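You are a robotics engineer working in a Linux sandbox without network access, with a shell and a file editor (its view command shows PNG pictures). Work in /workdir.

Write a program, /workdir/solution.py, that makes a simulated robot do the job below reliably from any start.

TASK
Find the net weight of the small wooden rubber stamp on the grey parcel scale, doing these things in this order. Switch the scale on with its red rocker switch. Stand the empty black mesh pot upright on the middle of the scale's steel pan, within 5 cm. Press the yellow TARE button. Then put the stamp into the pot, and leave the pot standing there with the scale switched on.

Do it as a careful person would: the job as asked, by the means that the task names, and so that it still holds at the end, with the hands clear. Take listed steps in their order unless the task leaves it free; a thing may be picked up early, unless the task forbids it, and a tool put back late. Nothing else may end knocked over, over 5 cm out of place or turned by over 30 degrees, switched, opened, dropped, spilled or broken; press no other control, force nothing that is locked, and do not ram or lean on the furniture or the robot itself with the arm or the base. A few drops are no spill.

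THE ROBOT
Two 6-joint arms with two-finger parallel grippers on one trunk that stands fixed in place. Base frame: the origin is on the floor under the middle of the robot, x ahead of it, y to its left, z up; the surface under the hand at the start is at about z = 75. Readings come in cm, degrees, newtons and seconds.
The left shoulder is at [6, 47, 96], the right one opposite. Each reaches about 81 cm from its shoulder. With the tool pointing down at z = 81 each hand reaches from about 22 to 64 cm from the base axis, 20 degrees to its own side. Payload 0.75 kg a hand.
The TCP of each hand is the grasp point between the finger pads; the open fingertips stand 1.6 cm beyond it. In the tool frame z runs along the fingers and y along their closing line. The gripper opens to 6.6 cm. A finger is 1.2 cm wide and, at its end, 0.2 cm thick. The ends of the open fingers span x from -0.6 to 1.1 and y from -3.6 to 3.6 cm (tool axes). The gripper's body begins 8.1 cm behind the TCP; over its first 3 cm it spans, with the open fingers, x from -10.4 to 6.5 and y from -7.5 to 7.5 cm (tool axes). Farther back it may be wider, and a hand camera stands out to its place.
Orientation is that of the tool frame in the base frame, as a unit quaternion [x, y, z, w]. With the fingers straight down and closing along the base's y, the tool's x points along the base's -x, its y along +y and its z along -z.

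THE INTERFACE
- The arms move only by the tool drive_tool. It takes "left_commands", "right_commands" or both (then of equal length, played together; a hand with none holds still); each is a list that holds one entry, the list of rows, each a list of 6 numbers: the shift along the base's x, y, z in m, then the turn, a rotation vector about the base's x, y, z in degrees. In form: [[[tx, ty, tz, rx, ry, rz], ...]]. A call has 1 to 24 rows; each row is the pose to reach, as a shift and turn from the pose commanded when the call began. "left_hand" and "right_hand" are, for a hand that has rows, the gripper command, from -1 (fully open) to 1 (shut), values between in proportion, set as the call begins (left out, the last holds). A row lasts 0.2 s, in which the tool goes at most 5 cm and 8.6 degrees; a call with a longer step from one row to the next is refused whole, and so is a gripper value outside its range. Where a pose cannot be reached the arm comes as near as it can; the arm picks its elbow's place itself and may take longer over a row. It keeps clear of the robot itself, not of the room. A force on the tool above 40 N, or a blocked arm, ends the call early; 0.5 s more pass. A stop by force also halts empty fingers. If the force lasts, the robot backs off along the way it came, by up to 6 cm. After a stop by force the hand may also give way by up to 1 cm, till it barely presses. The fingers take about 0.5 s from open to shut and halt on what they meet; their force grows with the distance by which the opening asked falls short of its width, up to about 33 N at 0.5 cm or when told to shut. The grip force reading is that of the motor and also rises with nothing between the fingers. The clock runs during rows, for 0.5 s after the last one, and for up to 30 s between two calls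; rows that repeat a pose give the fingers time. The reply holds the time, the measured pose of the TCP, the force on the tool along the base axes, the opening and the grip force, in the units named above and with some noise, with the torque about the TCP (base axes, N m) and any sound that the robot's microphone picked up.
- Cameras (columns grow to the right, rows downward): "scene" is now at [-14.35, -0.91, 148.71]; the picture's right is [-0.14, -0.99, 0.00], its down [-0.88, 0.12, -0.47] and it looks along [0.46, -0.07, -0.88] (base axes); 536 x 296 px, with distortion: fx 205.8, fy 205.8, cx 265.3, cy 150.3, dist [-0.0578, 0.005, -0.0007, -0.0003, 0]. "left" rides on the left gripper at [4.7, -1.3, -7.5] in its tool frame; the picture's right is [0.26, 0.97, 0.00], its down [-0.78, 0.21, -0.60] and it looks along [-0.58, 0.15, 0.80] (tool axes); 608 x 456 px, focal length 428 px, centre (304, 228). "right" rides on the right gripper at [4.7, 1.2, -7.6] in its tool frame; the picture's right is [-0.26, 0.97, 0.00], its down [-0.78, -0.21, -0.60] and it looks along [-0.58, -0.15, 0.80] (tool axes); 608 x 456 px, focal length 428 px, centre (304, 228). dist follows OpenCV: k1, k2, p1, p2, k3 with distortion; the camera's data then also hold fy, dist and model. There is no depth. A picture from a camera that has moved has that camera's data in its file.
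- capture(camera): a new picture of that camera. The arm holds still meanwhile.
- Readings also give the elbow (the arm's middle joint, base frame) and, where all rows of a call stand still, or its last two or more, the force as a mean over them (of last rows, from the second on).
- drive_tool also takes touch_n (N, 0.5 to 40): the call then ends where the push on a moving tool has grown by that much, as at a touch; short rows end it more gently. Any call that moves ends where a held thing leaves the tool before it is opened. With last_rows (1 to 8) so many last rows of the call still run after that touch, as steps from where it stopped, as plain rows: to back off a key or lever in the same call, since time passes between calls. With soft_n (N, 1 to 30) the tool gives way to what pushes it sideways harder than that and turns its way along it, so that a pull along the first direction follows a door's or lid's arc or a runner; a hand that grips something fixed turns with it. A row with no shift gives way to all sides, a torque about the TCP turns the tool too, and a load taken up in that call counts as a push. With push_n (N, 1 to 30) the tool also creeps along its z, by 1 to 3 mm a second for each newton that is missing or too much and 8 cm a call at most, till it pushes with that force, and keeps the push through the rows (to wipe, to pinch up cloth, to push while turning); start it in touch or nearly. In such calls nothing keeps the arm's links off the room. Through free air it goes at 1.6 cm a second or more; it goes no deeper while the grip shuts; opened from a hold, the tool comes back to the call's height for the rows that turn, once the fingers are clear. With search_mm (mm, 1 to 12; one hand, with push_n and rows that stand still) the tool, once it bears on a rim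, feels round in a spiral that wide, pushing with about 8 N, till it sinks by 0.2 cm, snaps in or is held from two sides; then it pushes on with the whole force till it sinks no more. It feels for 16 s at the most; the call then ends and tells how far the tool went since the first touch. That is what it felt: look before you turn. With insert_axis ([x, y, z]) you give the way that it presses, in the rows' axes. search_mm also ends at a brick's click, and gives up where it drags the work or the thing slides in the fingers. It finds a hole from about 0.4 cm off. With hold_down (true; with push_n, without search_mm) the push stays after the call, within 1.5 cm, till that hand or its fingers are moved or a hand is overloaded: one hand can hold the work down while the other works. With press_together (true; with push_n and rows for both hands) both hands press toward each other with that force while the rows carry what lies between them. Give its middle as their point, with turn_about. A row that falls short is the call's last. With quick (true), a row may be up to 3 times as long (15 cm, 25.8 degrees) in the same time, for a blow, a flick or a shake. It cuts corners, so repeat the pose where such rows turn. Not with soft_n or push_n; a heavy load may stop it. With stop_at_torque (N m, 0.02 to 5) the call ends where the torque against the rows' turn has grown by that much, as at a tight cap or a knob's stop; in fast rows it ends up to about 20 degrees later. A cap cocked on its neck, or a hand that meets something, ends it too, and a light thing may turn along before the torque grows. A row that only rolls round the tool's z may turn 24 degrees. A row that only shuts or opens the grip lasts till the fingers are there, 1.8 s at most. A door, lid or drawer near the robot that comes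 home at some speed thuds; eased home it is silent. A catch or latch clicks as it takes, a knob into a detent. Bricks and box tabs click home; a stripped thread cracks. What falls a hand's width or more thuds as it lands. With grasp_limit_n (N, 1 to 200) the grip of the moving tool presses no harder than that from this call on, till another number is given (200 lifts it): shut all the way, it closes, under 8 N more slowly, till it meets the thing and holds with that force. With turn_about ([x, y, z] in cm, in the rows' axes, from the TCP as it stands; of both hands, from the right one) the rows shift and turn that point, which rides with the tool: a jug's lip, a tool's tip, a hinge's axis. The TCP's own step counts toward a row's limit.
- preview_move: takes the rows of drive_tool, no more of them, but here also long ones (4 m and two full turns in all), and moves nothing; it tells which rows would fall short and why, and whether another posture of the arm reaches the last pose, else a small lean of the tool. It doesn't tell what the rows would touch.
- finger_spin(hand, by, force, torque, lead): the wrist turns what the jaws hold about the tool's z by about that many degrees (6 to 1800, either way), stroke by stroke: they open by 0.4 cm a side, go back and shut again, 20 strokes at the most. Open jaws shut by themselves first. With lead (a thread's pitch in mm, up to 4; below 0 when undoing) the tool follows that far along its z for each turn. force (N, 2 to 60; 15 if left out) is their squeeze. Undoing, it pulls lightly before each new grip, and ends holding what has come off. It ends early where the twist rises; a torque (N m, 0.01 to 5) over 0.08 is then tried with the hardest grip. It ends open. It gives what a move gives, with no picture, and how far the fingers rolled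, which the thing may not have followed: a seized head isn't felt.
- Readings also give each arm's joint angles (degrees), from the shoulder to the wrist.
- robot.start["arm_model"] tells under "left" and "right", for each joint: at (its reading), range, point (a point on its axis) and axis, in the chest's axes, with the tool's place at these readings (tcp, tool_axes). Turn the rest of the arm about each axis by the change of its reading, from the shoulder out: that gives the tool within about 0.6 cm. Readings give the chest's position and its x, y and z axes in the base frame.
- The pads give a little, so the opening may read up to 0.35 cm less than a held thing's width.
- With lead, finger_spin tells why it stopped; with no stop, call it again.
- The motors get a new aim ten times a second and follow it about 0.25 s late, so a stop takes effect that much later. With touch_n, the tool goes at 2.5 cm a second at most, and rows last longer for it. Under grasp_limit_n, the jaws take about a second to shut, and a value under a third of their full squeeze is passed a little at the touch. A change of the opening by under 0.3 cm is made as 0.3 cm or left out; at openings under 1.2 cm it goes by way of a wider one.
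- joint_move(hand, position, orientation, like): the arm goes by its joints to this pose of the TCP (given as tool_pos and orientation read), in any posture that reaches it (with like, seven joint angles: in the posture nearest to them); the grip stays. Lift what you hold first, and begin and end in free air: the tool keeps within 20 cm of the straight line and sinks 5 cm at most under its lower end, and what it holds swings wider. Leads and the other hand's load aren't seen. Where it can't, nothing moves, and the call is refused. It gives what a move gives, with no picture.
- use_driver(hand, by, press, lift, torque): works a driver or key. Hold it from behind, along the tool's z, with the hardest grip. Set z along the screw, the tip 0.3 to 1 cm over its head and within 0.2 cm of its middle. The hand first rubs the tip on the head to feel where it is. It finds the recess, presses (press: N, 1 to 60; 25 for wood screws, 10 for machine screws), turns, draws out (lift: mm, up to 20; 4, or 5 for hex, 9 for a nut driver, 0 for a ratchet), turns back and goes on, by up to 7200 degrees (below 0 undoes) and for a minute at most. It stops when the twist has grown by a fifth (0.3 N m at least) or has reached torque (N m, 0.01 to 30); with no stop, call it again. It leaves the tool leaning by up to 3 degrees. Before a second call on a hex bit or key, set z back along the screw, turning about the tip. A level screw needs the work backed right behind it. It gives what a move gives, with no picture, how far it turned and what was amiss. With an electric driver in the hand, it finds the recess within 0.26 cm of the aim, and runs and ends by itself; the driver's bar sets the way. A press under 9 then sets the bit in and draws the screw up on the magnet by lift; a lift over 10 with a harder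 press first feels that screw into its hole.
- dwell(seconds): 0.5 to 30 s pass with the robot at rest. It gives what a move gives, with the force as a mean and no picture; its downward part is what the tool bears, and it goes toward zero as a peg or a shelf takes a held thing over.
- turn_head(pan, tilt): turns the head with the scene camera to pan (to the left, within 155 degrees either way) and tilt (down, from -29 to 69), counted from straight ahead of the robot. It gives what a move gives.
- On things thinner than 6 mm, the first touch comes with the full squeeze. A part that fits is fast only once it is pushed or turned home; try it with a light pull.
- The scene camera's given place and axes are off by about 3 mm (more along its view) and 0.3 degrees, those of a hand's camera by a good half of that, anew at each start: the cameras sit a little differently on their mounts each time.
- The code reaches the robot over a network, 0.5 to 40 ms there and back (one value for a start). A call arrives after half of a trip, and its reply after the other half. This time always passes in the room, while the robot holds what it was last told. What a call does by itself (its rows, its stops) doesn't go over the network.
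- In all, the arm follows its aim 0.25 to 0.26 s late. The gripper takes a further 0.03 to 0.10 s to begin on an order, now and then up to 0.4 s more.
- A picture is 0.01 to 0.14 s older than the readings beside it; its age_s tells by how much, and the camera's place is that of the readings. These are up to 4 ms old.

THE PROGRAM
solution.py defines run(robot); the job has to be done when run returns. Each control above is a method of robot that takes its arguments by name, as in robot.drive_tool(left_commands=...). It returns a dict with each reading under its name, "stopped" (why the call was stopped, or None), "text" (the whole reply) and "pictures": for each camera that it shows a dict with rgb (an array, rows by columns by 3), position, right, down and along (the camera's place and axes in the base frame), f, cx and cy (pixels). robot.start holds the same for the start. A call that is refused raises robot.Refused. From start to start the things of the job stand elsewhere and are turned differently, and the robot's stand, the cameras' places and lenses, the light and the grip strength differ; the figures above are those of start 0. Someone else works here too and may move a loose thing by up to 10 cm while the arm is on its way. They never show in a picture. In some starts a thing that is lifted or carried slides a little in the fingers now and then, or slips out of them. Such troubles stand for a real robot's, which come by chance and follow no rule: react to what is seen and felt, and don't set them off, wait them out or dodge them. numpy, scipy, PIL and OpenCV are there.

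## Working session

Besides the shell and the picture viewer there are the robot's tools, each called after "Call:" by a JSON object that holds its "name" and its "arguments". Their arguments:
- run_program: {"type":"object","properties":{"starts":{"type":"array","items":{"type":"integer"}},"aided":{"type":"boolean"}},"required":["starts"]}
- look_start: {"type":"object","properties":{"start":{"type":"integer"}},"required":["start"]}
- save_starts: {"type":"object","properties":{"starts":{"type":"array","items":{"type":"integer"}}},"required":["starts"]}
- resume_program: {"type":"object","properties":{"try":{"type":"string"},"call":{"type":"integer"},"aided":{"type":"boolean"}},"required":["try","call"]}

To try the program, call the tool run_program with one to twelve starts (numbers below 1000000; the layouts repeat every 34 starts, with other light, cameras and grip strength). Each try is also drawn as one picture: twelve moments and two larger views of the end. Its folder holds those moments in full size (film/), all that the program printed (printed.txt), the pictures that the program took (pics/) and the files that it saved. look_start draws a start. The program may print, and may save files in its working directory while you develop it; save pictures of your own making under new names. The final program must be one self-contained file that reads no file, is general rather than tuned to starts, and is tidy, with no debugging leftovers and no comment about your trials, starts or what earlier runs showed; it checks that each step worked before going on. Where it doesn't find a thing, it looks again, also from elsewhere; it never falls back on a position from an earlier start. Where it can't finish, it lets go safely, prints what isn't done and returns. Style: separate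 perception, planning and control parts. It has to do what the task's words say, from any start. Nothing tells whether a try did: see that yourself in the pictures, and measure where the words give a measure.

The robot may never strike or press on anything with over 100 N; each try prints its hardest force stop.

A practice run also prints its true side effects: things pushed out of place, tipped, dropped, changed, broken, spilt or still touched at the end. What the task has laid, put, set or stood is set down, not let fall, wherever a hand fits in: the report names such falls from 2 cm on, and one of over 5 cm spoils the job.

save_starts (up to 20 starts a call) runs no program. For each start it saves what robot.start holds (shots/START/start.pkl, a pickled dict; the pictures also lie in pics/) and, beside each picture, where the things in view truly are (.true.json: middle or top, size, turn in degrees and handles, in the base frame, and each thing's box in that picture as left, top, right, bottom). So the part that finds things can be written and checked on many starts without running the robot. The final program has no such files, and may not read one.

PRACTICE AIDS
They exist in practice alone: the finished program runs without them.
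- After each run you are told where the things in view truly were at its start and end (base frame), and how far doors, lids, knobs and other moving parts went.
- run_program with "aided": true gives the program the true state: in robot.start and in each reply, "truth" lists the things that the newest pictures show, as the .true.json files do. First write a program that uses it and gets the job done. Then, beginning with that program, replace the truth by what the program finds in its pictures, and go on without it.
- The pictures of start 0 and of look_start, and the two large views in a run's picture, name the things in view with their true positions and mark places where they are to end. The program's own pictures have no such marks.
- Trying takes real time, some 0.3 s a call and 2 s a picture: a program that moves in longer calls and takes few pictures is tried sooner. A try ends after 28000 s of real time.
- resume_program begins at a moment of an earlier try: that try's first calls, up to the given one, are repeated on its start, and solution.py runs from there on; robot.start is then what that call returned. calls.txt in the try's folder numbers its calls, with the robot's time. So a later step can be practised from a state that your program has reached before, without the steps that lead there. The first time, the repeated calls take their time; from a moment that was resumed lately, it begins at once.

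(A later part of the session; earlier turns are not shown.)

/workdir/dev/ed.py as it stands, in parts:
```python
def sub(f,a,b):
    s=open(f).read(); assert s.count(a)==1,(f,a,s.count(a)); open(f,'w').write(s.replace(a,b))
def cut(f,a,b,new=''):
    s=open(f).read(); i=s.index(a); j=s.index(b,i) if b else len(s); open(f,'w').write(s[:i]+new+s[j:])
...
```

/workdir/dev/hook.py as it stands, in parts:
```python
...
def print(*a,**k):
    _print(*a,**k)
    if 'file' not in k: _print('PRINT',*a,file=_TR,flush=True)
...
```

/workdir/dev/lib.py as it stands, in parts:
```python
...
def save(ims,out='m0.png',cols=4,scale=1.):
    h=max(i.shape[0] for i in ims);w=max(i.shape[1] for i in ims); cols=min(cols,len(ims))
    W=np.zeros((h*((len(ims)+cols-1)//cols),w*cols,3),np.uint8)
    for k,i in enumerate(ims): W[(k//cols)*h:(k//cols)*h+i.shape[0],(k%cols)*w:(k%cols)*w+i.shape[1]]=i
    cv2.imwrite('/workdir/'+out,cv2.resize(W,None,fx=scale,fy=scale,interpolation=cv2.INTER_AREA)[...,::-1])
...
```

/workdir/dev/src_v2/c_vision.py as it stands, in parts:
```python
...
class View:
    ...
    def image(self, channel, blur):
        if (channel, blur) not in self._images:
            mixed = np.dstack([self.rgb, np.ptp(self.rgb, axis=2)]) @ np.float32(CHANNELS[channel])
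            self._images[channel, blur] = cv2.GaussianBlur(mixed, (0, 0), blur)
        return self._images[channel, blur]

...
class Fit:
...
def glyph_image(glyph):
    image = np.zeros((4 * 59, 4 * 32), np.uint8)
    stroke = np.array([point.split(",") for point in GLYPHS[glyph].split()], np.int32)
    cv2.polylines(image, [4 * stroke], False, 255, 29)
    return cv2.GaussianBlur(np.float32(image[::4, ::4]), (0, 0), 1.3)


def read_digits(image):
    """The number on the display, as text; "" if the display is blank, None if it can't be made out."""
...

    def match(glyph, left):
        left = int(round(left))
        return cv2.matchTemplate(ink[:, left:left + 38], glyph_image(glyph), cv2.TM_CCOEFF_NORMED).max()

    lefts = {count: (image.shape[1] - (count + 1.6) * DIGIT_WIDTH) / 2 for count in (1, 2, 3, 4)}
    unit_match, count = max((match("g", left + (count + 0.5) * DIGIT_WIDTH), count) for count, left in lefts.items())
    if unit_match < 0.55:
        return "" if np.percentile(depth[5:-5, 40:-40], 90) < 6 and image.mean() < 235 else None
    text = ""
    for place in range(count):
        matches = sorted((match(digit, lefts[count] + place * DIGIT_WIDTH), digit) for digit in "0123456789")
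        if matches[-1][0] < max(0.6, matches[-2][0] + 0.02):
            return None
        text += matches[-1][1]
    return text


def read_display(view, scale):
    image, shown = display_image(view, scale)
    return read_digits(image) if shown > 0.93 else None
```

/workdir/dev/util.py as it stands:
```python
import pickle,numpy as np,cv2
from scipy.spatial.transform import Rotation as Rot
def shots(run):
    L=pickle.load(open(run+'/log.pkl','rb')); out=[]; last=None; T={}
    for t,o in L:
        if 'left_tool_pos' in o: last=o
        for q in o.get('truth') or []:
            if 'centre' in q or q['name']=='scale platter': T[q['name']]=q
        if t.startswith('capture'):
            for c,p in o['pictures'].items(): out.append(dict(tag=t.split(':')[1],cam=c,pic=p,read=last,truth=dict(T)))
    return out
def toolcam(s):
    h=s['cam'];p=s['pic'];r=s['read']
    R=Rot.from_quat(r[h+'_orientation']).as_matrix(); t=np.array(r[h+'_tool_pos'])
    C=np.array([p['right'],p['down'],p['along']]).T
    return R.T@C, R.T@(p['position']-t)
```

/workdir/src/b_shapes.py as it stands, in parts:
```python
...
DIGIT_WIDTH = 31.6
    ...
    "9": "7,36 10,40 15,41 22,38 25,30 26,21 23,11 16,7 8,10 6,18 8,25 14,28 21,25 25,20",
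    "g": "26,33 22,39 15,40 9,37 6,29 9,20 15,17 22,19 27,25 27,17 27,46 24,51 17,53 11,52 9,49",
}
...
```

```bash
cd /workdir && cat src/f_job.py; cat dev/hook.py dev/lib.py dev/ed.py dev/sm.sh mk.sh
```

```text
HEAD_LOOKS = ((0, 50), (20, 54), (-20, 54))
HAND_LOOKS = box((50, 33), (-25, 25, 0, -48, 48), (0,))
SURE, LIKELY = 0.78, 0.6  # scores of a fit


class Scout:
    """Looks for the things, with the head and with the hands, and keeps the world up to date."""

    def __init__(self, body):
        self.body = body
        self.world = World()

    def locate(self, *things):
        self.body.park()
        view = self.body.scene(*HEAD_LOOKS[0])
        for thing in things:
            last = self.world.pop(thing, None)
            self.world[thing] = self._search(thing, view, last)

    def _search(self, thing, view, last):
        leads = []
        for look in HEAD_LOOKS:
            view = view if look == HEAD_LOOKS[0] else self.body.scene(*look)
            for fit in self._scene_fits(thing, view, last):
                if fit.score > SURE:
                    return fit.pose
                leads.append(fit)
        leads = [fit.pose.p for fit in sorted(leads, key=lambda fit: -fit.score)[:3] if fit.score > LIKELY]
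        for point in [*leads, *HAND_LOOKS]:
            pose = self._search_from_above(thing, self.world.ground(point))
            if pose is not None:
                return pose
        raise Setback(f"the {thing.name} can't be found")

    def _scene_fits(self, thing, view, last):
        """Fits of a thing in a scene picture: near its last place, then on the pan, then all over the bench."""
        if thing is SCALE:
            pose = find_scale(view, np.array([48.0, 0.0, BENCH_HEIGHT + PAN_HEIGHT]), 26)
            yield from [Fit(pose, {}, {}, 1.0)] if pose else []
            return
        near = [(self.world.ground(last.p), 3)] if last else []
        wide = [(self.world[SCALE].p, 22)] + [(np.array([45.0, y, BENCH_HEIGHT]), 26) for y in (-25, 25)]
        for areas in (near, wide):
            fits = [fit for middle, radius in areas
                    for fit in find_far(view, thing.shape, [Pose(middle, turn(UP * yaw)) for yaw in thing.yaws], radius)]
            yield from sorted((fit for fit in fits if np.linalg.norm(self.world.ground(fit.pose.p) - fit.pose.p) < 1),
                              key=lambda fit: -fit.score)

    def _search_from_above(self, thing, point):
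        hand, _ = self.aim_camera(point, 33.0)
        view = hand.view()
        guess = Pose(point - flat(focus(thing.shape)) - thing.bounds[:, 2].min() * UP, np.eye(3))
        fit = find_close(view, thing.shape, guess, 15.0, thing.yaws)
        return hand.straighten(view, fit.pose, guess) if fit.score > 0.7 and fit.pose.lean < 10 else None

    def aim_camera(self, point, distance, avoid=()):
        """Bring a hand's camera over a point; return the hand and its line of sight."""
        near = {side: hand.tool for side, hand in self.body.hands.items()}
        side, tool, sight = plan_look(self.body.arms, self.world, point, near, distance, avoid)
        hand = self.body.take_turn(side)
        hand.travel(tool, 1.0)
        return hand, sight

    def look_at(self, hand, thing, guess, radius):
        """A hand's view of a thing near a guess, the fit in that view, and where the thing is for this hand."""
        view = hand.view()
        for part in hand.load.thing.shape if hand.load else ():
            view.block((hand.tool @ hand.load.held)(part.corners), 6)
        fit = find_close(view, thing.shape, guess, radius)
        if fit.score < (0.4 if hand.load else LIKELY) or angle_between(fit.pose.R @ guess.R[2], UP) > 9:
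            raise Setback(f"the {thing.name} isn't where it was seen")
        return view, fit, hand.straighten(view, fit.pose, guess)

    def close_in(self, hand, thing, contact):
        """Come down over a thing, looking on the way; return where it is for this hand.

        contact gives the tool's pose at the thing for a pose of the thing."""
        pose = self.world[thing]
        high, low = thing.looks
        hand.travel(contact(pose).shifted(UP * high), 0.8)
        pose = self.look_at(hand, thing, pose, 3.5)[2]
        for _ in range(4):
            if np.linalg.norm(flat(contact(pose).p - hand.tool.p)) > 2.5:
                hand.move(contact(pose).shifted(UP * high), 0.8)
            else:
                hand.move(contact(pose).shifted(UP * low), 0.25)
            pose = self.look_at(hand, thing, pose, 2.0)[2]
            if np.linalg.norm(contact(pose).p + UP * low - hand.tool.p) < 0.8:
                return pose
        raise Setback(f"the hand doesn't settle over the {thing.name}")

    def check_load(self, hand):
        """See whether and how a hand still holds its thing."""
        load = hand.load
        if hand.opening < load.thing.widths[0]:
            raise Setback(f"the {load.thing.name} has slipped out of the fingers")
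        fit = find_held(hand.view(), load.thing.shape, hand.tool, load.held)
        if fit.score < 0.3:
            raise Setback(f"the {load.thing.name} doesn't sit well in the fingers")
        load.held = hand.tool.inverse @ fit.pose

    def read_scale(self):
        """What the display shows, as read_digits tells it; where glare hides it, it is seen from elsewhere."""
        sights, texts = [], []
        for _ in range(4):
            hand, sight = self.aim_camera(self.world[SCALE](DISPLAY.mean(0)), 22.0, sights)
            sights.append(sight)
            view, fit, _ = self.look_at(hand, SCALE, self.world[SCALE], 3.5)
            text = read_display(view, fit.pose)
            if text or text == "" and text in texts:
                return text
            texts.append(text)
        return None

    def stamp_is_in_pot(self):
        for _ in range(2):
            pot = self.world[POT]
            hand, _ = self.aim_camera(pot((0, 0, POT_HEIGHT)), 20.0)
            view, fit, _ = self.look_at(hand, POT, pot, 3.5)
            share = wood_in_pot(view, fit.pose)
            if share is not None:
                return share > 0.04
        raise Setback("the pot's floor can't be seen")


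class Handler:
    """Presses, picks up and sets down."""

    def __init__(self, body, scout):
        self.body, self.scout, self.world = body, scout, scout.world

    def press(self, spot):
        """Press a spot of the scale's panel with the shut fingers; tell whether it clicked."""
        side, axes = plan_press(self.body.arms, self.world, self.world[SCALE](spot))
        hand = self.body.take_turn(side)
        point = self.scout.close_in(hand, SCALE, lambda scale: pressing_pose(scale(spot), axes))(spot)
        contact = pressing_pose(point, axes)
        hand.grip(0)
        hand.move(contact.shifted(UP * 1.0), 0.12, 1.0, point)
        clicked = hand.push(2.5)
        hand.move(contact.shifted(UP * 6.0), 1.5)
        hand.grip(FULL_OPENING)
        return clicked

    def pick_up(self, hand, thing, grip):
        """Grip a thing and lift it to carrying height."""
        pose = self.scout.close_in(hand, thing, grip)
        hand.move(grip(pose), 0.15, 1.5)
        pose = self.scout.look_at(hand, thing, pose, 1.0)[2]
        hand.move(grip(pose), 0.15, 1.5)
        held = hand.tool.inverse @ pose
        hand.grip(0)
        if not thing.widths[0] < hand.opening < thing.widths[1]:
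            raise Setback(f"the fingers have missed the {thing.name}")
        hand.load = Load(thing, held, pose.p)
        hand.move(hand.tool.shifted(UP * (self.world[SCALE].p[2] + CARRY_HEIGHT - pose.p[2])), 1.0, 2.0)
        self.scout.check_load(hand)

    def hold_at(self, hand, point, within, step=2.0):
        """Carry the load till it is upright with its foot at a point."""
        hand.move(plan_hold(hand.arm, hand.load.held, point, hand.roll_sign), within, step, point)
        self.scout.check_load(hand)

    def set_down(self, hand, point):
        self.hold_at(hand, point + CARRY_HEIGHT * UP, 0.5)
        self.hold_at(hand, point + 1.5 * UP, 0.25)
        if not hand.feel_down(4.0):
            raise Setback(f"nothing bears the {hand.load.thing.name}")
        self.let_go(hand, 3.6)

    def lower_into_pot(self, hand):
        """Bring the stamp over the pot, lower it to the pot's floor and let it go."""
        pot, load = self.world[POT], hand.load
        over_rim = UP * (POT_HEIGHT + 1.0)
        inward = unit(flat(hand.arm.shoulder - pot.p))
        entry = plan_hold(hand.arm, load.held, pot.p + over_rim, hand.roll_sign)
        hand.move(entry.shifted(10.5 * inward + CARRY_HEIGHT * UP - over_rim), 1.0, 2.0)
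        hand.move(entry.shifted(10.5 * inward + 0.7 * UP), 1.0, 2.0)
        for back in (4.0, 0.0, 0.0):
            self.hold_at(hand, pot.p + over_rim + back * (inward + 0.2 * UP), 0.15 + 0.2 * back)
            pot = self.scout.look_at(hand, POT, pot, 2.5)[2]
        entry = plan_hold(hand.arm, load.held, pot.p + over_rim, hand.roll_sign)
        low, gap = plan_lowering(hand.arm, pot, entry, load.held, hand.opening)
        hand.move(entry.shifted(UP * -3.0), 0.15, 0.7, pot.p + over_rim - 3 * UP)
        pot = self.scout.look_at(hand, POT, pot, 1.0)[2]
        self.scout.check_load(hand)
        low, gap = plan_lowering(hand.arm, pot, entry, load.held, hand.opening)
        hand.move(low.shifted(UP * 1.5), 0.2, 0.8)
        hand.feel_down(hand.tool.p[2] - low.p[2] + gap + 1.0)
        if hand.tool.p[2] > low.p[2] + 1.2:
            raise Setback("the stamp doesn't go down into the pot")
        self.let_go(hand, 0.6)

    def let_go(self, hand, by):
        hand.grip(hand.opening + by)
        hand.load = None
        hand.rise(hand.tool.p[2] + 6.0)
        hand.grip(FULL_OPENING)

    def put_back(self, hand):
        """Stand a hand's load where it came from."""
        load = hand.load
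        foot = (hand.tool @ load.held).p
        clear = self.world[SCALE].p[2] + CARRY_HEIGHT + POT_HEIGHT * (load.thing is STAMP)
        hand.rise(hand.tool.p[2] + clear - foot[2])
        above = flat(load.origin) + UP * clear
        hand.move(plan_hold(hand.arm, load.held, above, hand.roll_sign), 1.0, 2.0)
        self.set_down(hand, load.origin)

    def free_hands(self):
        """After a setback: set down what is held, and draw back with open fingers."""
        for hand in self.body.hands.values():
            if hand.load and hand.opening > hand.load.thing.widths[0]:
                try:
                    self.put_back(hand)
                except Setback:
                    hand.feel_down(hand.tool.p[2] - BENCH_HEIGHT)
                    self.let_go(hand, 0.6)
            hand.load = None
            hand.grip(max(hand.opening, 3.2))
            hand.rise(BENCH_HEIGHT + TRAVEL_HEIGHT)
            hand.grip(FULL_OPENING)


POT_TOLERANCE = 4.3  # from the middle of the pan; the task allows 5
MOST_SETBACKS = 10


class Job:
    """The task's steps in their order, each checked before the next."""

    def __init__(self, robot):
        self.body = Body(robot)
        self.scout = Scout(self.body)
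        self.handler = Handler(self.body, self.scout)
        self.world = self.scout.world
        self.switched_on = self.tared = self.stamp_lifted = self.stamp_in_pot = False
        self.weight = None
        self.drift = np.zeros(3)  # how far from its aim the hand has stood the pot

    def open_steps(self):
        steps = ((self.switched_on, self.switch_on, "switching the scale on"),
                 (self.world.pot_offset < POT_TOLERANCE, self.stand_pot, "standing the pot on the middle of the pan"),
                 (self.tared, self.tare, "pressing TARE"),
                 (self.stamp_in_pot, self.put_stamp, "putting the stamp into the pot"))
        return [(step, name) for done, step, name in steps if not done]

    def switch_on(self):
        clicked = self.handler.press(ROCKER_ON)
        text = self.scout.read_scale()
        if text == "" or text is None and not clicked:
            raise Setback("the display stays dark")
        self.switched_on = True

    def stand_pot(self):
        world, body = self.world, self.body
        hand = body.take_turn(body.nearest_side(world[POT].p))
        if not self.stamp_lifted:
            self.scout.locate(STAMP)
        spot = plan_spot(body.arms, world[SCALE], hand.side, body.nearest_side(world[STAMP].p))
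        grips = [partial(wall_grip, wall=wall) for wall in (-1, 1)]
        self.handler.pick_up(hand, POT, plan_transfer(hand.arm, world, POT, grips, spot + CARRY_HEIGHT * UP))
        self.handler.set_down(hand, spot - self.drift)
        self.scout.locate(SCALE, POT)
        if np.linalg.norm(world[POT].p - spot) < 4.0:
            self.drift += flat(world[POT].p - spot)
        if world.pot_offset >= POT_TOLERANCE:
            raise Setback("the pot stands too far from the middle of the pan")

    def tare(self):
        clicked = self.handler.press(TARE)
        text = self.scout.read_scale()
        self.switched_on = text != ""
        if text != "0" and not (text is None and clicked):
            raise Setback("the display doesn't show 0")
        self.tared = True

    def put_stamp(self):
        world, body = self.world, self.body
        if not (self.stamp_lifted and self.scout.stamp_is_in_pot()):
            self.scout.locate(STAMP)
            hand = body.take_turn(body.nearest_side(world[STAMP].p))
            grip = plan_transfer(hand.arm, world, STAMP, [knob_grip], world[POT].p + UP * (POT_HEIGHT + 1.0))
            self.handler.pick_up(hand, STAMP, grip)
            self.stamp_lifted = True
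            self.handler.lower_into_pot(hand)
            if not self.scout.stamp_is_in_pot():
                raise Setback("the stamp isn't in the pot")
        self.stamp_in_pot = True
        self.weight = self.scout.read_scale()

    def run(self):
        setbacks = 0
        while setbacks < MOST_SETBACKS:
            try:
                if setbacks and self.unsettled:
                    self.handler.free_hands()
                self.unsettled = False
                self.scout.locate(SCALE, POT)
                if not self.open_steps():
                    break
                self.open_steps()[0][0]()
            except Setback as setback:
                print(f"Setback: {setback}.")
                setbacks, self.unsettled = setbacks + 1, True
        else:
            self.handler.free_hands()
            self.body.park()
        for _, name in self.open_steps():
            print(f"Not done: {name}.")
        if self.weight:
            print(f"The stamp's net weight is {self.weight} g.")


def run(robot):
    Job(robot).run()


# ---- dev hook ----
import pickle as _pk, traceback as _tb, os as _os, time as _time
np.set_printoptions(precision=2,suppress=True,linewidth=200)
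_LOG=[]; _N=[0]; _ROB=[None]; _TR=open('trace.txt','w')
def _t(*a): print(*a,file=_TR,flush=True)
_print=print
def print(*a,**k):
    _print(*a,**k)
    if 'file' not in k: _print('PRINT',*a,file=_TR,flush=True)
class _Rob:
    def __init__(s,r): s._r=r; s.start=r.start; s.Refused=r.Refused; s.n=0; s.truth={}
    def __getattr__(s,name):
        f=getattr(s._r,name)
        def g(**k):
            o=f(**k); s.n+=1
            oo=dict(o)
            if 'pictures' in oo: oo['pictures']={c:{a:b for a,b in p.items() if a!='rgb'} for c,p in oo['pictures'].items()}
            _LOG.append((name,k,oo))
            for q in o.get('truth') or []:
                if 'centre' in q or q['name']=='scale platter': s.truth[q['name']]=q
            if name=='drive_tool':
                h='left' if 'left_commands' in k else 'right'; rows=k[h+'_commands'][0]
                ex=[l for l in o['text'].split('\n') if not l.startswith(('left_','right_','chest','head pan','time','left joints','right joints'))]
                _t(' #%d t=%.1f %s n=%d d=%s'%(s.n,o['time'],h[0],len(rows),np.array(rows[-1][:3])*100),'g=%.2f'%k[h+'_hand'] if h+'_hand' in k else '','->',o[h+'_tool_pos'],'F',o[h+'_wrist_force'],'op',o[h+'_opening'],o[h+'_grasp_force'],'e%.0f'%(o[h+'_joint angles'][3]-11.3),o['stopped'] or '',*ex)
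            return o
        return g
def _overlay(view,shape,fit,tag):
    _N[0]+=1; name='fit%03d_%s'%(_N[0],shape[-1].name)
    im=np.clip(view.rgb,0,255).astype(np.uint8).copy(); im[view.blocked>0]=im[view.blocked>0]//2+np.uint8([40,0,0])
    for part,P,Nn in outline(view,shape,fit.pose,6):
        for u in view.project(fit.pose(P)):
            if abs(u).max()<5000: cv2.circle(im,tuple(int(round(a)) for a in u),1 if im.shape[0]>400 else 0,(255,0,255),-1)
    cv2.putText(im,'%s %s %.2f'%(name,tag,fit.score),(3,im.shape[0]-6),0,.5,(255,255,0),1)
    cv2.imwrite(name+'.jpg',im[...,::-1],[1,85])
    tr=_ROB[0].truth.get({'foot':'pen pot','knob':'rubber stamp','display':'scale platter'}.get(shape[-1].name))
    _t(name,tag,'#%d'%_ROB[0].n,'score %.2f'%fit.score,' '.join('%s %.2f/%.2f'%(k,fit.support[k],fit.visible[k]) for k in fit.support),'p',fit.pose.p,'lean %.1f'%fit.pose.lean,('true %s tilt %s'%(tr.get('centre',tr.get('top')),tr.get('tilt')) if tr else ''))
    return name
_depth=[0]
def _wrap(fn,pick=lambda r:r):
    def g(view,shape,*a,**k):
        _depth[0]+=1
        try: r=fn(view,shape,*a,**k)
        finally: _depth[0]-=1
        if _depth[0]==0 and shape[-1].name in('foot','knob','display') and pick(r) is not None:
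            name=_overlay(view,shape,pick(r),fn.__name__)
            pl=lambda x: ('Pose',x.p,x.R) if isinstance(x,Pose) else ('Doubt',x.across,x.up,x.yaw,x.aim) if isinstance(x,Doubt) else [pl(y) for y in x] if isinstance(x,list) else x
            _pk.dump(dict(fn=fn.__name__,rgb=view.rgb.astype(np.uint8),blocked=np.packbits(view.blocked),cam=pl(view.camera),pivot=view.pivot,focal=view.focal,centre=view.centre,dist=view.distortion,shape=shape[-1].name,args=[pl(x) for x in a],result=pl(pick(r).pose),score=pick(r).score),open(name+'.pkl','wb'))
        return r
    return g
fit_shape=_wrap(fit_shape); find_close=_wrap(find_close); find_far=_wrap(find_far,lambda r:r[0] if r else None)
for _n in ('find_held','find_lying'):
    if _n in globals(): globals()[_n]=_wrap(globals()[_n])
def _quiet(fn):
    def g(*a,**k):
        _depth[0]+=1
        try: return fn(*a,**k)
        finally: _depth[0]-=1
    return g
find_scale=_quiet(find_scale)
_rd=read_display
def read_display(view,scale):
    r=_rd(view,scale); im,sh=display_image(view,scale); np.save('lcd%03d.npy'%_N[0],im); _t('LCD',repr(r),'shown %.2f'%sh); return r
_st=Hand.straighten
def _straighten(self,*a,**k):
    r=_st(self,*a,**k); _t('   -> p',r.p,'correction',turn_vector(self.correction),'tilt %.0f'%(180-self.tool.lean),'q',np.round(self.arm.joints(self.reading))); return r
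Hand.straighten=_straighten
_si=Setback.__init__
def _sinit(self,*a):
    _t('SETBACK',*a); _si(self,*a)
Setback.__init__=_sinit
_wp=wood_in_pot
def wood_in_pot(*a):
    r=_wp(*a); _t('WOOD',r); return r
_pl=plan_lowering
def plan_lowering(arm,pot,entry,held,op):
    low,gap=_pl(arm,pot,entry,held,op); _t('LOWERING gap %.1f lean %.0f tilt %.0f->%.0f z %.2f'%(gap,(low@held).lean,180-entry.lean,180-low.lean,low.p[2])); return low,gap
_cl=Scout.check_load
def _check(self,hand):
    h=hand.load.held; _cl(self,hand); n=hand.load.held; _t('   HELD',n.p,'moved',n.p-h.p,'turned',turn_vector(n.R@h.R.T))
Scout.check_load=_check
_lo=Scout.locate
def _locate(self,*things):
    _depth[0]+=1
    try: _lo(self,*things)
    finally: _depth[0]-=1
    for th in things:
        tr=_ROB[0].truth.get({'pot':'pen pot','stamp':'rubber stamp','scale':'scale platter'}[th.name]) or {}
        _t('LOCATED',th.name,self.world[th].p,'lean %.0f yaw %.0f'%(self.world[th].lean,heading(self.world[th].R[:,0])),'true',tr.get('centre',tr.get('top')),tr.get('tilt'),tr.get('yaw'))
Scout.locate=_locate
_sf=Scout._scene_fits
def _fits(self,thing,view,last):
    for f in _sf(self,thing,view,last):
        if thing is not SCALE: _t('   scene',thing.name,'%.2f'%f.score,f.pose.p)
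        yield f
Scout._scene_fits=_fits
_run=run
def run(robot):
    _ROB[0]=_Rob(robot); t0=_time.process_time()
    try: _run(_ROB[0])
    except Exception:
        print(_tb.format_exc()[-900:])
    finally:
        _t('cpu %.0f'%(_time.process_time()-t0))
        _pk.dump(_LOG,open('calls.pkl','wb'))
_pu=Hand.push
def _push(self,depth):
    r=_pu(self,depth); _t('PUSH',r); return r
Hand.push=_push
import sys,os; sys.path.insert(0,'/workdir/dev')
from util import *
import glob as _g
exec(compile(''.join(open(f).read() for f in sorted(_g.glob('/workdir/src/*.py'))),'src','exec'))
np.set_printoptions(precision=2,suppress=True,linewidth=200)
def toolpose(s):
    h=s['cam'];r=s['read']; return Pose(np.array(r[h+'_tool_pos']),Rot.from_quat(r[h+'_orientation']).as_matrix())
def hview(s,mask=True):
    T=toolpose(s); v=View(s['pic'],pivot=T.p); op=s['read'][s['cam']+'_opening']
    if mask:
        for sg in(-1,1): v.block(T(finger(sg,op)),12); v.block(T(finger_root(sg,op)),12)
    return v
def truepose(T,name):
    if name=='scale': t=T['scale platter']; return Pose(np.array(t['top']),turn(UP*t['yaw']))
    t=T['pen pot' if name=='pot' else 'rubber stamp']; return Pose(np.array(t['centre'][:2]+[t['foot_top_z'][0]]),turn(UP*t['yaw']))
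def draw(v,shape,pose,im=None,col=(255,0,255),k=1):
    if im is None:
        im=v.rgb.astype(np.uint8).copy(); im[v.blocked>0]=im[v.blocked>0]//2+np.uint8([50,0,0])
        if k!=1: im=cv2.resize(im,None,fx=k,fy=k,interpolation=cv2.INTER_CUBIC)
    for part,P,N in outline(v,shape,pose,5):
        for u,n in zip(v.project(pose(P)),N):
            u=(u+.5)*k-.5
            if abs(u).max()<5000: cv2.circle(im,tuple(np.round(u).astype(int)),1,col,-1)
    return im
def save(ims,out='m0.png',cols=4,scale=1.):
    h=max(i.shape[0] for i in ims);w=max(i.shape[1] for i in ims); cols=min(cols,len(ims))
    W=np.zeros((h*((len(ims)+cols-1)//cols),w*cols,3),np.uint8)
    for k,i in enumerate(ims): W[(k//cols)*h:(k//cols)*h+i.shape[0],(k%cols)*w:(k%cols)*w+i.shape[1]]=i
    cv2.imwrite('/workdir/'+out,cv2.resize(W,None,fx=scale,fy=scale,interpolation=cv2.INTER_AREA)[...,::-1])
def startshots(s):
    import json
    d=pickle.load(open(f'/workdir/shots/{s}/start.pkl','rb')); T={}
    for c in ['scene','left','right']:
        for t in json.load(open(f'/workdir/shots/{s}/pics/000_{c}.true.json'))['things']:
            if 'centre' in t or t['name']=='scale platter': T[t['name']]=t
    return {c:dict(cam=c,pic=d['pictures'][c],read=d,truth=T,tag='start') for c in d['pictures']}
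def loadfit(f):
    d=pickle.load(open(f,'rb'))
    un=lambda x: Pose(x[1],x[2]) if isinstance(x,tuple) and x and isinstance(x[0],str) and x[0]=='Pose' else Doubt(*x[1:]) if isinstance(x,tuple) and x and isinstance(x[0],str) and x[0]=='Doubt' else [un(y) for y in x] if isinstance(x,list) else x
    v=View(dict(rgb=d['rgb'],f=d['focal'][0],fy=d['focal'][1],cx=d['centre'][0]+.5,cy=d['centre'][1]+.5,dist=d['dist']),un(d['cam']),d['pivot'])
    v.blocked=np.unpackbits(d['blocked'])[:v.blocked.size].reshape(v.blocked.shape).copy()
    d['args']=[un(a) for a in d['args']]; d['result']=un(d['result']); d['view']=v
    return d
def sub(f,a,b):
    s=open(f).read(); assert s.count(a)==1,(f,a,s.count(a)); open(f,'w').write(s.replace(a,b))
def cut(f,a,b,new=''):
    s=open(f).read(); i=s.index(a); j=s.index(b,i) if b else len(s); open(f,'w').write(s[:i]+new+s[j:])
A,S,V,P,H,J=['/workdir/src/'+n+'.py' for n in('a_head','b_shapes','c_vision','d_plan','e_hand','f_job')]
#!/bin/sh
# summary of a run prefix
for d in /workdir/runs/$1_start*; do echo "== $(basename $d) $(grep -c '^ #' $d/trace.txt) drives; $(tail -1 $d/trace.txt)"; grep -n 'SETBACK\|stopped in\|LOWERING\|Traceback\|Error\|out of reach\|LCD\|PUSH\|thud' $d/trace.txt | sed 's/stopped in row.*/STOP/; s/stops so far.*N//' | cut -c1-150 | tr '\n' '|' ; echo; done
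#!/bin/sh
cd /workdir
if [ "$1" = final ]; then cat src/*.py > solution.py; else cat src/*.py dev/hook.py > solution.py; fi
python3 -c "import ast;ast.parse(open('solution.py').read())"
```

```bash
cd /workdir && cp -r src dev/src_v3 && grep -n 'PUSH\|LCD\|SETBACK\|LOCATED\|PRINT' runs/014_start49/trace.txt | cut -c1-170; cat runs/014_start49/printed.txt | tail -20
```

```text
4:LOCATED scale [57.91  0.07 80.78] lean 0 yaw -76 true [58.8, -0.3, 81.0] None -77.0
5:LOCATED pot [ 33.83 -32.32  75.01] lean 0 yaw 0 true [34.4, -32.8, 79.9] 0 84.0
31:PUSH True
39:LCD '0' shown 0.99
43:LOCATED scale [57.9   0.06 80.78] lean 0 yaw -76 true [58.8, -0.3, 81.0] None -77.0
44:LOCATED pot [ 33.83 -32.34  75.01] lean 0 yaw -0 true [34.4, -32.8, 79.9] 0 84.0
46:LOCATED stamp [41.19 27.59 75.  ] lean 0 yaw 34 true [42.0, 27.4, 78.7] 0 33.0
91:LOCATED scale [57.95  0.06 80.77] lean 0 yaw -76 true [58.8, -0.3, 81.0] None -77.0
92:LOCATED pot [54.43  1.54 80.77] lean 0 yaw 0 true [55.2, 1.2, 85.8] 1 124.0
94:LOCATED scale [57.95  0.06 80.77] lean 0 yaw -76 true [58.8, -0.3, 81.0] None -77.0
95:LOCATED pot [54.44  1.54 80.77] lean 0 yaw 0 true [55.2, 1.2, 85.8] 1 124.0
114:PUSH True
122:LCD None shown 0.99
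129:LCD None shown 1.00
135:LCD None shown 1.00
141:LCD None shown 1.00
145:LOCATED scale [58.04  0.12 80.77] lean 0 yaw -76 true [58.8, -0.2, 80.9] None -77.0
146:LOCATED pot [54.49  1.66 80.77] lean 0 yaw 0 true [55.3, 1.4, 85.8] 1 124.0
148:LOCATED stamp [41.13 27.55 75.  ] lean 0 yaw 34 true [42.0, 27.4, 78.7] 0 33.0
214:LCD '20' shown 1.00
218:LOCATED scale [57.94  0.05 80.77] lean 0 yaw -76 true [58.8, -0.3, 81.0] None -77.0
219:LOCATED pot [54.29  2.07 80.78] lean 0 yaw -0 true [55.1, 1.8, 85.8] 0 124.0
220:PRINT The stamp's net weight is 20 g.
The stamp's net weight is 20 g.
```

```bash
cd /workdir && ls runs/014_start49 | tr '\n' ' '; cat shots/15/pics/000_scene.true.json | head -c 2500
```

```text
calls.pkl calls.txt film film.png fit001_display.jpg fit001_display.pkl fit002_display.jpg fit002_display.pkl fit003_display.jpg fit003_display.pkl fit004_foot.jpg fit004_foot.pkl fit005_foot.jpg fit005_foot.pkl fit006_foot.jpg fit006_foot.pkl fit007_foot.jpg fit007_foot.pkl fit008_foot.jpg fit008_foot.pkl fit009_foot.jpg fit009_foot.pkl fit010_display.jpg fit010_display.pkl fit011_display.jpg fit011_display.pkl fit012_display.jpg fit012_display.pkl fit013_display.jpg fit013_display.pkl fit014_display.jpg fit014_display.pkl fit015_display.jpg fit015_display.pkl fit016_knob.jpg fit016_knob.pkl fit017_knob.jpg fit017_knob.pkl fit018_knob.jpg fit018_knob.pkl fit019_knob.jpg fit019_knob.pkl fit020_knob.jpg fit020_knob.pkl fit021_foot.jpg fit021_foot.pkl fit022_knob.jpg fit022_knob.pkl fit023_foot.jpg fit023_foot.pkl fit024_knob.jpg fit024_knob.pkl fit025_foot.jpg fit025_foot.pkl fit026_foot.jpg fit026_foot.pkl fit027_knob.jpg fit027_knob.pkl fit028_foot.jpg fit028_foot.pkl fit029_display.jpg fit029_display.pkl lcd003.npy lcd012.npy lcd013.npy lcd014.npy lcd015.npy lcd029.npy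 pics printed.txt solution.py trace.txt {"time_s": 0.0, "things": [{"name": "scale switch", "centre": [45.7, -16.4, 79.8], "moves": "turns", "axis": [0.97, 0.23, 0.0], "pivot": [45.7, -16.4, 79.7], "now": -8.0, "shut_open": [-8.0, 8.0], "box": [296, 187, 305, 193]}, {"name": "pen pot", "centre": [34.4, -32.8, 79.9], "size": [8.0, 8.0, 9.8], "yaw": 84.0, "tilt": 0, "foot_top_z": [75.0, 84.8], "box": [341, 195, 375, 234]}, {"name": "scale platter", "top": [58.8, -0.3, 81.0], "size": [37.0, 26.0], "yaw": -77.0}, {"name": "tare button", "centre": [44.3, -10.1, 79.7], "handles": [[44.3, -10.1, 80.0]], "moves": "slides", "axis": [0.0, -0.01, -1.0], "now": -0.0, "shut_open": [0.0, 0.3], "box": [278, 192, 287, 199]}, {"name": "rubber stamp", "centre": [42.0, 27.4, 78.7], "size": [6.0, 2.8, 7.5], "yaw": 33.0, "tilt": 0, "foot_top_z": [75.0, 82.5], "box": [164, 199, 180, 223]}, {"name": "pen pot", "top": [34.4, -32.8, 75.4], "size": [5.5, 5.5], "yaw": 84.0}, {"name": "parcel scale", "centre": [55.9, -1.0, 78.1], "size": [38.0, 33.0, 5.8], "yaw": -77.0, "tilt": 0, "foot_top_z": [75.0, 81.2], "box": [197, 133, 317, 227]}, {"name": "sleeve snippet", "centre": [60.8, 23.6, 75.1], "size": [1.4, 0.7, 0.2], "yaw": -90.0, "tilt": 0, "foot_top_z": [75.0, 75.2]}]}
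```

```bash
cd /workdir && sed -n 60,146p runs/014_start49/trace.txt | cut -c1-200
```

```text
 #48 t=78.7 r n=3 d=[0. 0. 0.] g=1.00 -> [32.47, -36.36, 84.1] F [-1.7, 0.3, 8.3] op 0.49 22.0 e135 
 #49 t=80.6 r n=7 d=[0.45 0.43 9.23]  -> [32.35, -36.16, 92.04] F [2.1, 0.5, -13.4] op 0.49 22.2 e129 
fit007_foot find_held #50 score 0.69 rim 0.50/0.28 foot 0.89/0.38 p [ 33.81 -32.82  83.05] lean 0.9 true [34.2, -33.1, 87.8] tilt 0
   HELD [-4.23 -3.59  7.97] moved [0.22 0.15 0.08] turned [-1.32  0.71  0.87]
 #51 t=86.1 r n=23 d=[23.27 33.74 -1.4 ]  -> [56.09, -2.66, 90.41] F [-15.7, -15.2, -1.3] op 0.49 22.4 e35 
 #52 t=87.3 r n=3 d=[-0.1   0.08  1.64]  -> [55.89, -2.4, 90.48] F [1.8, 3.2, -3.1] op 0.49 22.3 e35 
 #53 t=88.4 r n=3 d=[ 0.25 -0.38  1.55]  -> [55.99, -2.65, 90.81] F [25.9, 26.4, -1.4] op 0.49 22.1 e36 
 #54 t=89.6 r n=3 d=[-0.13  0.2   1.23]  -> [56.06, -2.65, 91.84] F [11.4, 11.4, -6.9] op 0.49 22.3 e36 
fit008_foot find_held #55 score 0.77 rim 0.93/0.30 foot 0.60/0.41 p [55.61  1.63 82.99] lean 7.3 true [55.2, 1.1, 87.6] tilt 5
   HELD [-4.08 -3.65  8.17] moved [ 0.14 -0.07  0.21] turned [1.9  0.97 0.38]
 #56 t=91.3 r n=5 d=[-0.53 -0.08 -2.66]  -> [55.69, -2.53, 91.67] F [11.6, 10.1, 1.6] op 0.48 22.6 e36 
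 #57 t=92.9 r n=5 d=[ 0.16  0.19 -0.16]  -> [55.65, -2.48, 91.69] F [-11.8, -12.9, -2.1] op 0.48 22.1 e36 
 #58 t=94.4 r n=5 d=[ 0.18 -0.3  -0.51]  -> [55.76, -2.54, 91.7] F [-12.8, -11.6, -1.2] op 0.48 22.0 e36 
 #59 t=96.0 r n=5 d=[-0.08  0.06 -0.46]  -> [55.74, -2.58, 91.26] F [-23.0, -23.8, -4.0] op 0.48 22.0 e36 
fit009_foot find_held #60 score 0.79 rim 0.94/0.30 foot 0.62/0.41 p [55.45  1.51 82.27] lean 6.5 true [55.0, 1.0, 86.9] tilt 4
   HELD [-4.07 -3.69  8.21] moved [ 0.01 -0.04  0.04] turned [ 0.17 -0.02 -0.07]
 #61 t=97.3 r n=3 d=[-0.07 -0.09 -0.59]  -> [55.7, -2.55, 90.84] F [5.6, 5.2, 5.4] op 0.48 22.1 e37 
 #62 t=98.5 r n=3 d=[ 0.02 -0.02 -0.25]  -> [55.7, -2.55, 90.8] F [-5.0, -4.8, 3.1] op 0.48 22.1 e37 
 #63 t=99.6 r n=3 d=[ 0.02 -0.02 -0.25]  -> [55.7, -2.53, 90.48] F [-1.3, 0.1, 3.6] op 0.48 22.3 e37 
 #64 t=100.8 r n=3 d=[ 0.02 -0.03 -0.25]  -> [55.81, -2.65, 90.46] F [3.4, 2.3, 5.8] op 0.48 21.5 e37 
 #65 t=101.9 r n=3 d=[-0.04  0.04 -0.25]  -> [55.82, -2.6, 90.46] F [-1.4, -1.0, 6.3] op 0.48 22.1 e37 
 #66 t=103.1 r n=3 d=[-0.05  0.01 -0.25]  -> [55.89, -2.57, 90.43] F [8.4, 8.4, 9.8] op 0.49 22.0 e37 
 #67 t=104.2 r n=3 d=[-0.09 -0.01 -0.25]  -> [56.01, -2.53, 90.34] F [18.4, 17.7, 12.9] op 0.49 21.8 e37 
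 #68 t=106.0 r n=3 d=[0. 0. 0.] g=-0.24 -> [55.94, -2.46, 90.33] F [2.1, 0.5, 0.0] op 4.1 0.0 e37 
 #69 t=107.5 r n=5 d=[-1.23 -0.75  8.01]  -> [54.58, -3.52, 94.47] F [0.1, -0.9, -9.1] op 4.1 0.1 e37 
 #70 t=108.9 r n=3 d=[0. 0. 0.] g=-1.00 -> [54.48, -3.35, 94.86] F [21.3, 22.0, 0.5] op 6.6 0.2 e37 
 #71 t=112.8 r n=17 d=[-25.91 -40.94   9.27]  -> [28.89, -44.18, 107.18] F [13.4, 2.7, 5.0] op 6.6 0.0 e101 
   scene pot 0.00 [ 36.82 -33.09  75.  ]
   scene pot 0.00 [ 32.68 -30.09  75.  ]
   scene pot 0.00 [ 31.57 -32.35  75.  ]
   scene pot 0.89 [54.43  1.54 80.77]
LOCATED scale [57.95  0.06 80.77] lean 0 yaw -76 true [58.8, -0.3, 81.0] None -77.0
LOCATED pot [54.43  1.54 80.77] lean 0 yaw 0 true [55.2, 1.2, 85.8] 1 124.0
   scene pot 0.89 [54.44  1.54 80.77]
LOCATED scale [57.95  0.06 80.77] lean 0 yaw -76 true [58.8, -0.3, 81.0] None -77.0
LOCATED pot [54.44  1.54 80.77] lean 0 yaw 0 true [55.2, 1.2, 85.8] 1 124.0
 #74 t=117.7 r n=13 d=[ 14.22  34.34 -10.44]  -> [42.73, -10.06, 96.6] F [-16.0, -16.0, -6.0] op 6.6 0.2 e56 
 #75 t=119.3 r n=5 d=[ 0.44 -0.14 -5.6 ]  -> [43.13, -9.96, 91.5] F [2.8, 2.6, 6.5] op 6.6 0.1 e63 
fit010_display find_close #76 score 0.99 pan 1.00/0.00 rocker 0.98/1.00 tare 1.00/1.00 display 1.00/1.00 p [58.52  0.79 81.76] lean 2.3 true [58.8, -0.3, 81.0] tilt None
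   -> p [58.14  0.67 81.06] correction [-0.55  1.13  0.02] tilt 7 q [  45.   42.   63.    1.   67. -160.]
 #77 t=123.1 r n=7 d=[ 0.57 -0.12 -5.63]  -> [43.62, -10.1, 85.64] F [2.3, 3.9, 6.6] op 6.6 0.1 e68 
 #78 t=124.7 r n=5 d=[0.18 0.37 1.11]  -> [43.62, -10.23, 85.66] F [-8.8, -9.7, -2.4] op 6.6 0.0 e68 
 #79 t=126.2 r n=5 d=[0.36 0.25 0.9 ]  -> [43.85, -10.04, 85.98] F [-6.8, -7.0, -4.6] op 6.6 0.0 e68 
fit011_display find_close #80 score 0.88 pan 0.00/0.00 rocker 0.68/0.47 tare 0.97/1.00 display 1.00/0.68 p [58.22  0.55 80.91] lean 0.5 true [58.8, -0.3, 81.0] tilt None
   -> p [58.24  0.59 81.05] correction [-0.14  0.87  0.02] tilt 9 q [  45.   45.   68.   -1.   57. -160.]
 #81 t=129.1 r n=3 d=[0. 0. 0.] g=1.00 -> [43.9, -9.85, 86.25] F [-8.6, -7.9, -4.9] op 0.0 15.8 e67 
 #82 t=131.3 r n=8 d=[-0.2  -0.58 -5.07]  -> [43.96, -10.07, 82.67] F [3.7, 3.7, 5.6] op 0.0 15.2 e69 
 #83 t=132.4 r n=3 d=[-0.06 -0.06 -0.43]  -> [43.95, -10.11, 82.36] F [3.0, 3.4, 6.1] op 0.0 15.6 e69 
 #84 t=133.6 r n=3 d=[ 0.01  0.02 -0.25]  -> [43.93, -10.14, 82.05] F [1.8, 2.7, 5.8] op 0.0 15.4 e70 
 #85 t=134.8 r n=3 d=[ 0.02  0.04 -0.25]  -> [43.95, -10.13, 81.88] F [3.5, 1.4, 6.6] op 0.0 16.0 e70 
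 #86 t=135.9 r n=3 d=[ 0.01  0.04 -0.25]  -> [43.98, -10.11, 81.71] F [2.1, 2.1, 7.4] op 0.0 16.0 e70 
 #87 t=137.1 r n=3 d=[-0.01  0.02 -0.25]  -> [43.99, -10.09, 81.54] F [-0.3, -0.2, 7.4] op 0.0 15.3 e70 
 #88 t=138.2 r n=3 d=[-0.02  0.01 -0.25]  -> [44.04, -10.06, 81.37] F [-0.1, 0.0, 8.5] op 0.0 16.2 e70  heard: click
 #89 t=140.2 r n=7 d=[ 0.06 -0.08  1.68]  -> [43.75, -10.34, 81.39] F [-4.6, -3.1, -3.2] op 0.0 15.6 e70 
PUSH True
 #90 t=141.7 r n=5 d=[0.32 0.82 7.94]  -> [44.22, -9.91, 87.62] F [-0.1, -1.5, -9.5] op 0.0 15.7 e65 
 #91 t=143.3 r n=3 d=[0. 0. 0.] g=-1.00 -> [44.15, -9.84, 87.75] F [-0.6, -1.5, -9.8] op 6.6 0.2 e65 
 #92 t=145.1 r n=6 d=[0.05 0.07 9.55]  -> [44.51, -9.22, 97.43] F [-0.4, -1.9, -8.3] op 6.6 0.0 e52 
 #93 t=146.7 r n=5 d=[-1.68  6.61 -0.38]  -> [43.06, -2.54, 97.2] F [17.3, 19.1, 2.5] op 6.6 0.1 e60 
 #94 t=148.2 r n=5 d=[-0.13 -0.23 -6.75]  -> [42.67, -2.91, 92.99] F [2.8, 2.1, 6.4] op 6.6 0.1 e68 
fit012_display find_close #95 score 0.91 pan 1.00/0.13 rocker 0.00/0.00 tare 0.00/0.00 display 1.00/0.91 p [58.72  0.54 80.17] lean 3.4 true [58.8, -0.2, 80.9] tilt None
   -> p [59.42  0.74 81.17] correction [ 0.81 -2.41  0.03] tilt 30 q [  50.   39.   68.    1.   45. -162.]
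LCD None shown 0.99
 #96 t=150.9 r n=4 d=[ 0.02 -0.01  5.72]  -> [42.69, -2.98, 95.64] F [0.6, -0.1, -8.9] op 6.6 0.1 e64 
 #97 t=156.3 r n=24 d=[-1.65  1.59 -0.96]  -> [40.99, -1.43, 97.28] F [-1.9, -2.9, 2.4] op 6.6 0.1 e53 
 #98 t=161.2 r n=22 d=[-1.34  1.22  0.62]  -> [39.8, -0.09, 95.93] F [15.9, 20.5, 3.4] op 6.6 0.0 e56 
 #99 t=162.6 r n=4 d=[-0.04 -0.23 -5.48]  -> [39.73, -0.59, 91.81] F [8.1, 10.2, 3.3] op 6.6 0.0 e64 
fit013_display find_close #100 score 0.96 pan 1.00/0.04 rocker 0.00/0.00 tare 0.91/0.62 display 1.00/1.00 p [59.35  0.96 81.45] lean 0.6 true [58.8, -0.2, 80.9] tilt None
   -> p [59.25  1.01 81.28] correction [ 1.09 -1.89  0.02] tilt 26 q [ 54.  42.  64.   1.  50. 162.]
LCD None shown 1.00
 #101 t=165.3 r n=5 d=[0.03 0.   6.9 ]  -> [39.73, -0.49, 96.74] F [-0.9, -0.6, -9.8] op 6.6 0.1 e58 
 #102 t=167.4 r n=8 d=[-2.24  2.34 -1.29]  -> [37.55, 1.91, 97.97] F [-5.6, -8.2, 0.0] op 6.6 0.1 e33 
 #103 t=169.0 r n=5 d=[-0.13 -0.24 -7.25]  -> [37.55, 1.72, 91.18] F [3.0, 3.1, 6.2] op 6.6 0.1 e46 
fit014_display find_close #104 score 0.92 pan 0.92/0.24 rocker 1.00/1.00 tare 0.76/1.00 display 1.00/1.00 p [59.1   1.25 81.89] lean 2.6 true [58.8, -0.2, 80.9] tilt None
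   -> p [58.68  1.12 80.99] correction [0.28 0.55 0.01] tilt 12 q [ 57.  52.  46.   0.  70. 124.]
LCD None shown 1.00
 #105 t=171.6 r n=5 d=[0.03 0.04 6.86]  -> [37.44, 1.83, 96.24] F [-7.7, -13.2, -9.2] op 6.6 0.1 e36 
 #106 t=173.5 r n=7 d=[-1.43 -3.66  0.38]  -> [36.03, -1.68, 96.48] F [12.1, 17.4, -0.7] op 6.6 0.1 e83 
 #107 t=175.1 r n=5 d=[ 0.23 -0.32 -6.86]  -> [36.05, -1.98, 91.79] F [1.9, 2.6, 7.5] op 6.6 0.1 e89 
fit015_display find_close #108 score 0.95 pan 1.00/0.23 rocker 0.83/1.00 tare 1.00/1.00 display 1.00/1.00 p [58.74  0.66 81.4 ] lean 0.8 true [58.8, -0.2, 80.9] tilt None
   -> p [58.66  0.78 81.25] correction [0.94 1.02 0.01] tilt 39 q [ 58.  31.  89. -11.  22. 154.]
LCD None shown 1.00
 #109 t=177.5 r n=5 d=[-0.01 -0.01  6.8 ]  -> [35.93, -2.3, 95.77] F [-0.3, -0.2, -10.8] op 6.6 0.0 e86 
 #110 t=181.0 r n=15 d=[ -7.35 -41.99   8.43]  -> [29.14, -43.98, 106.6] F [12.2, 2.7, 4.5] op 6.6 0.0 e103 
   scene pot 0.88 [54.49  1.66 80.77]
LOCATED scale [58.04  0.12 80.77] lean 0 yaw -76 true [58.8, -0.2, 80.9] None -77.0
LOCATED pot [54.49  1.66 80.77] lean 0 yaw 0 true [55.3, 1.4, 85.8] 1 124.0
```

```bash
cd /workdir && cat > dev/c18.py <<'E'
from lib import *
ims=[np.load(f'/workdir/runs/014_start49/lcd{n:03d}.npy') for n in (3,12,13,14,15,29)]
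print(ims[0].shape)
out=[]
for im in ims:
    a=cv2.resize(np.clip((im-im.min())/np.ptp(im)*255,0,255).astype(np.uint8),None,fx=3,fy=3,interpolation=cv2.INTER_CUBIC)
    a=np.dstack([a]*3)
    for x in range(0,192,10): cv2.line(a,(3*x,0),(3*x,6 if x%50 else 14),(255,0,0))
    for y in range(0,58,10): cv2.line(a,(0,3*y),(8,3*y),(255,0,0))
    out.append(a)
save(out,cols=2)
E
cd dev && python3 c18.py; cat c12.py
```

```text
(59, 193)
from lib import *
import glob
fs=sorted(glob.glob('/workdir/runs/%s*/lcd*.npy'%(sys.argv[1] if len(sys.argv)>1 else '')))
ims=[]
for f in fs:
    im=np.load(f); r=read_digits(im)
    g=np.dstack([np.clip(im,0,255).astype(np.uint8)]*3); cv2.putText(g,repr(r),(2,56),0,.45,(255,0,0),1); ims.append(g)
ims+=[np.dstack([np.hstack([glyph_image(c) for c in cs]).astype(np.uint8)]*3) for cs in('012345','6789g0')]
save(ims,'m1.png',cols=6 if len(ims)>12 else 4,scale=1.3)
```

View /workdir/m0.png

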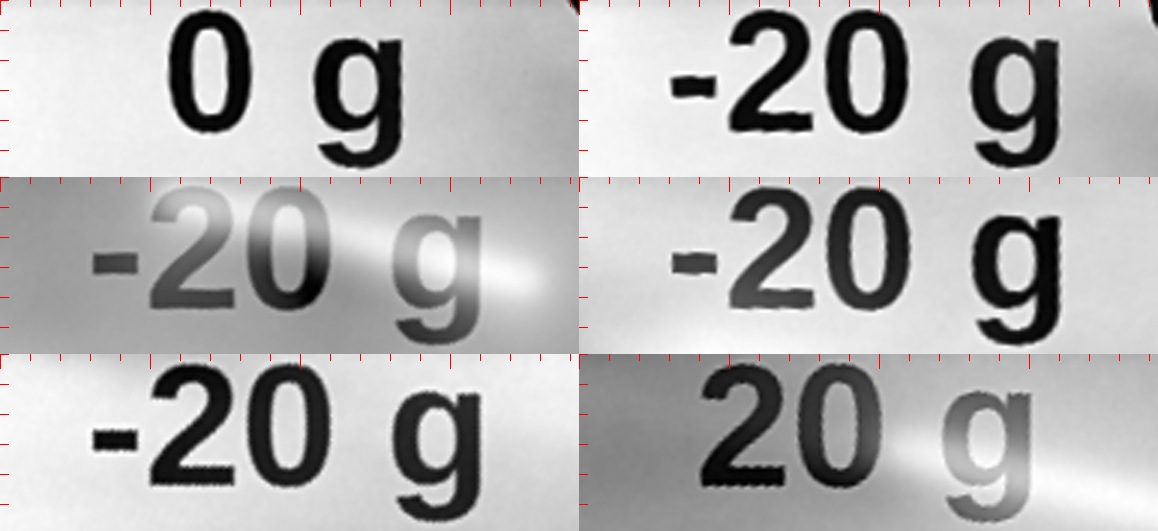

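```bash
cd /workdir && cat > dev/e1.py <<'E'
from ed import *
sub(S,'''    "g": "26,33''','''    "-": "17,32 27,32",
    "g": "26,33''')
cut(V,'    def match(glyph, left):','def read_display','''    def match(glyph, left):
        left = max(0, int(round(left)))
        return cv2.matchTemplate(ink[:, left:left + 38], glyph_image(glyph), cv2.TM_CCOEFF_NORMED).max()

    def layouts():
        """The centred text's possible signs and numbers of digits, with its first digit's place."""
        for sign, count in product(("", "-"), (1, 2, 3)):
            left = (image.shape[1] - (count + 1.6 - 0.6 * len(sign)) * DIGIT_WIDTH) / 2
            if not sign or match(sign, left - DIGIT_WIDTH) > 0.6:
                yield match("g", left + (count + 0.5) * DIGIT_WIDTH), sign, count, left

    unit_match, text, count, left = max(layouts())
    if unit_match < 0.55:
        return "" if np.percentile(depth[5:-5, 40:-40], 90) < 6 and image.mean() < 235 else None
    for place in range(count):
        matches = sorted((match(digit, left + place * DIGIT_WIDTH), digit) for digit in "0123456789")
        if matches[-1][0] < max(0.6, matches[-2][0] + 0.02):
            return None
        text += matches[-1][1]
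    return text


''')
E
cd dev && python3 e1.py && cat > c19.py <<'E'
from lib import *
import glob,collections
for d in sorted(glob.glob('/workdir/runs/*')):
    fs=sorted(glob.glob(d+'/lcd*.npy'))
    if fs: print(d[14:],[read_digits(np.load(f)) for f in fs])
E
python3 c19.py
```

```text
007_start0 ['0', '110', '0', '35']
007_start1 ['0']
007_start6 ['0']
009_start1 ['0', '0', '35']
009_start12 ['0']
009_start6 ['0', '0', '35']
011_start12 ['0', '0', '35']
011_start15 ['0', '0', '35']
011_start2 ['0', '0', '35']
011_start3 ['', '', '', '0', '0', '35']
014_start38 ['0', '0', '35']
014_start39 ['0', '0', '35']
014_start41 ['0']
014_start42 ['0', '0', '35']
014_start43 ['0', '0', '35']
014_start44 ['0', '0', '35']
014_start47 ['0']
014_start49 ['0', '-20', '-20', '-20', '-20', '20']
```

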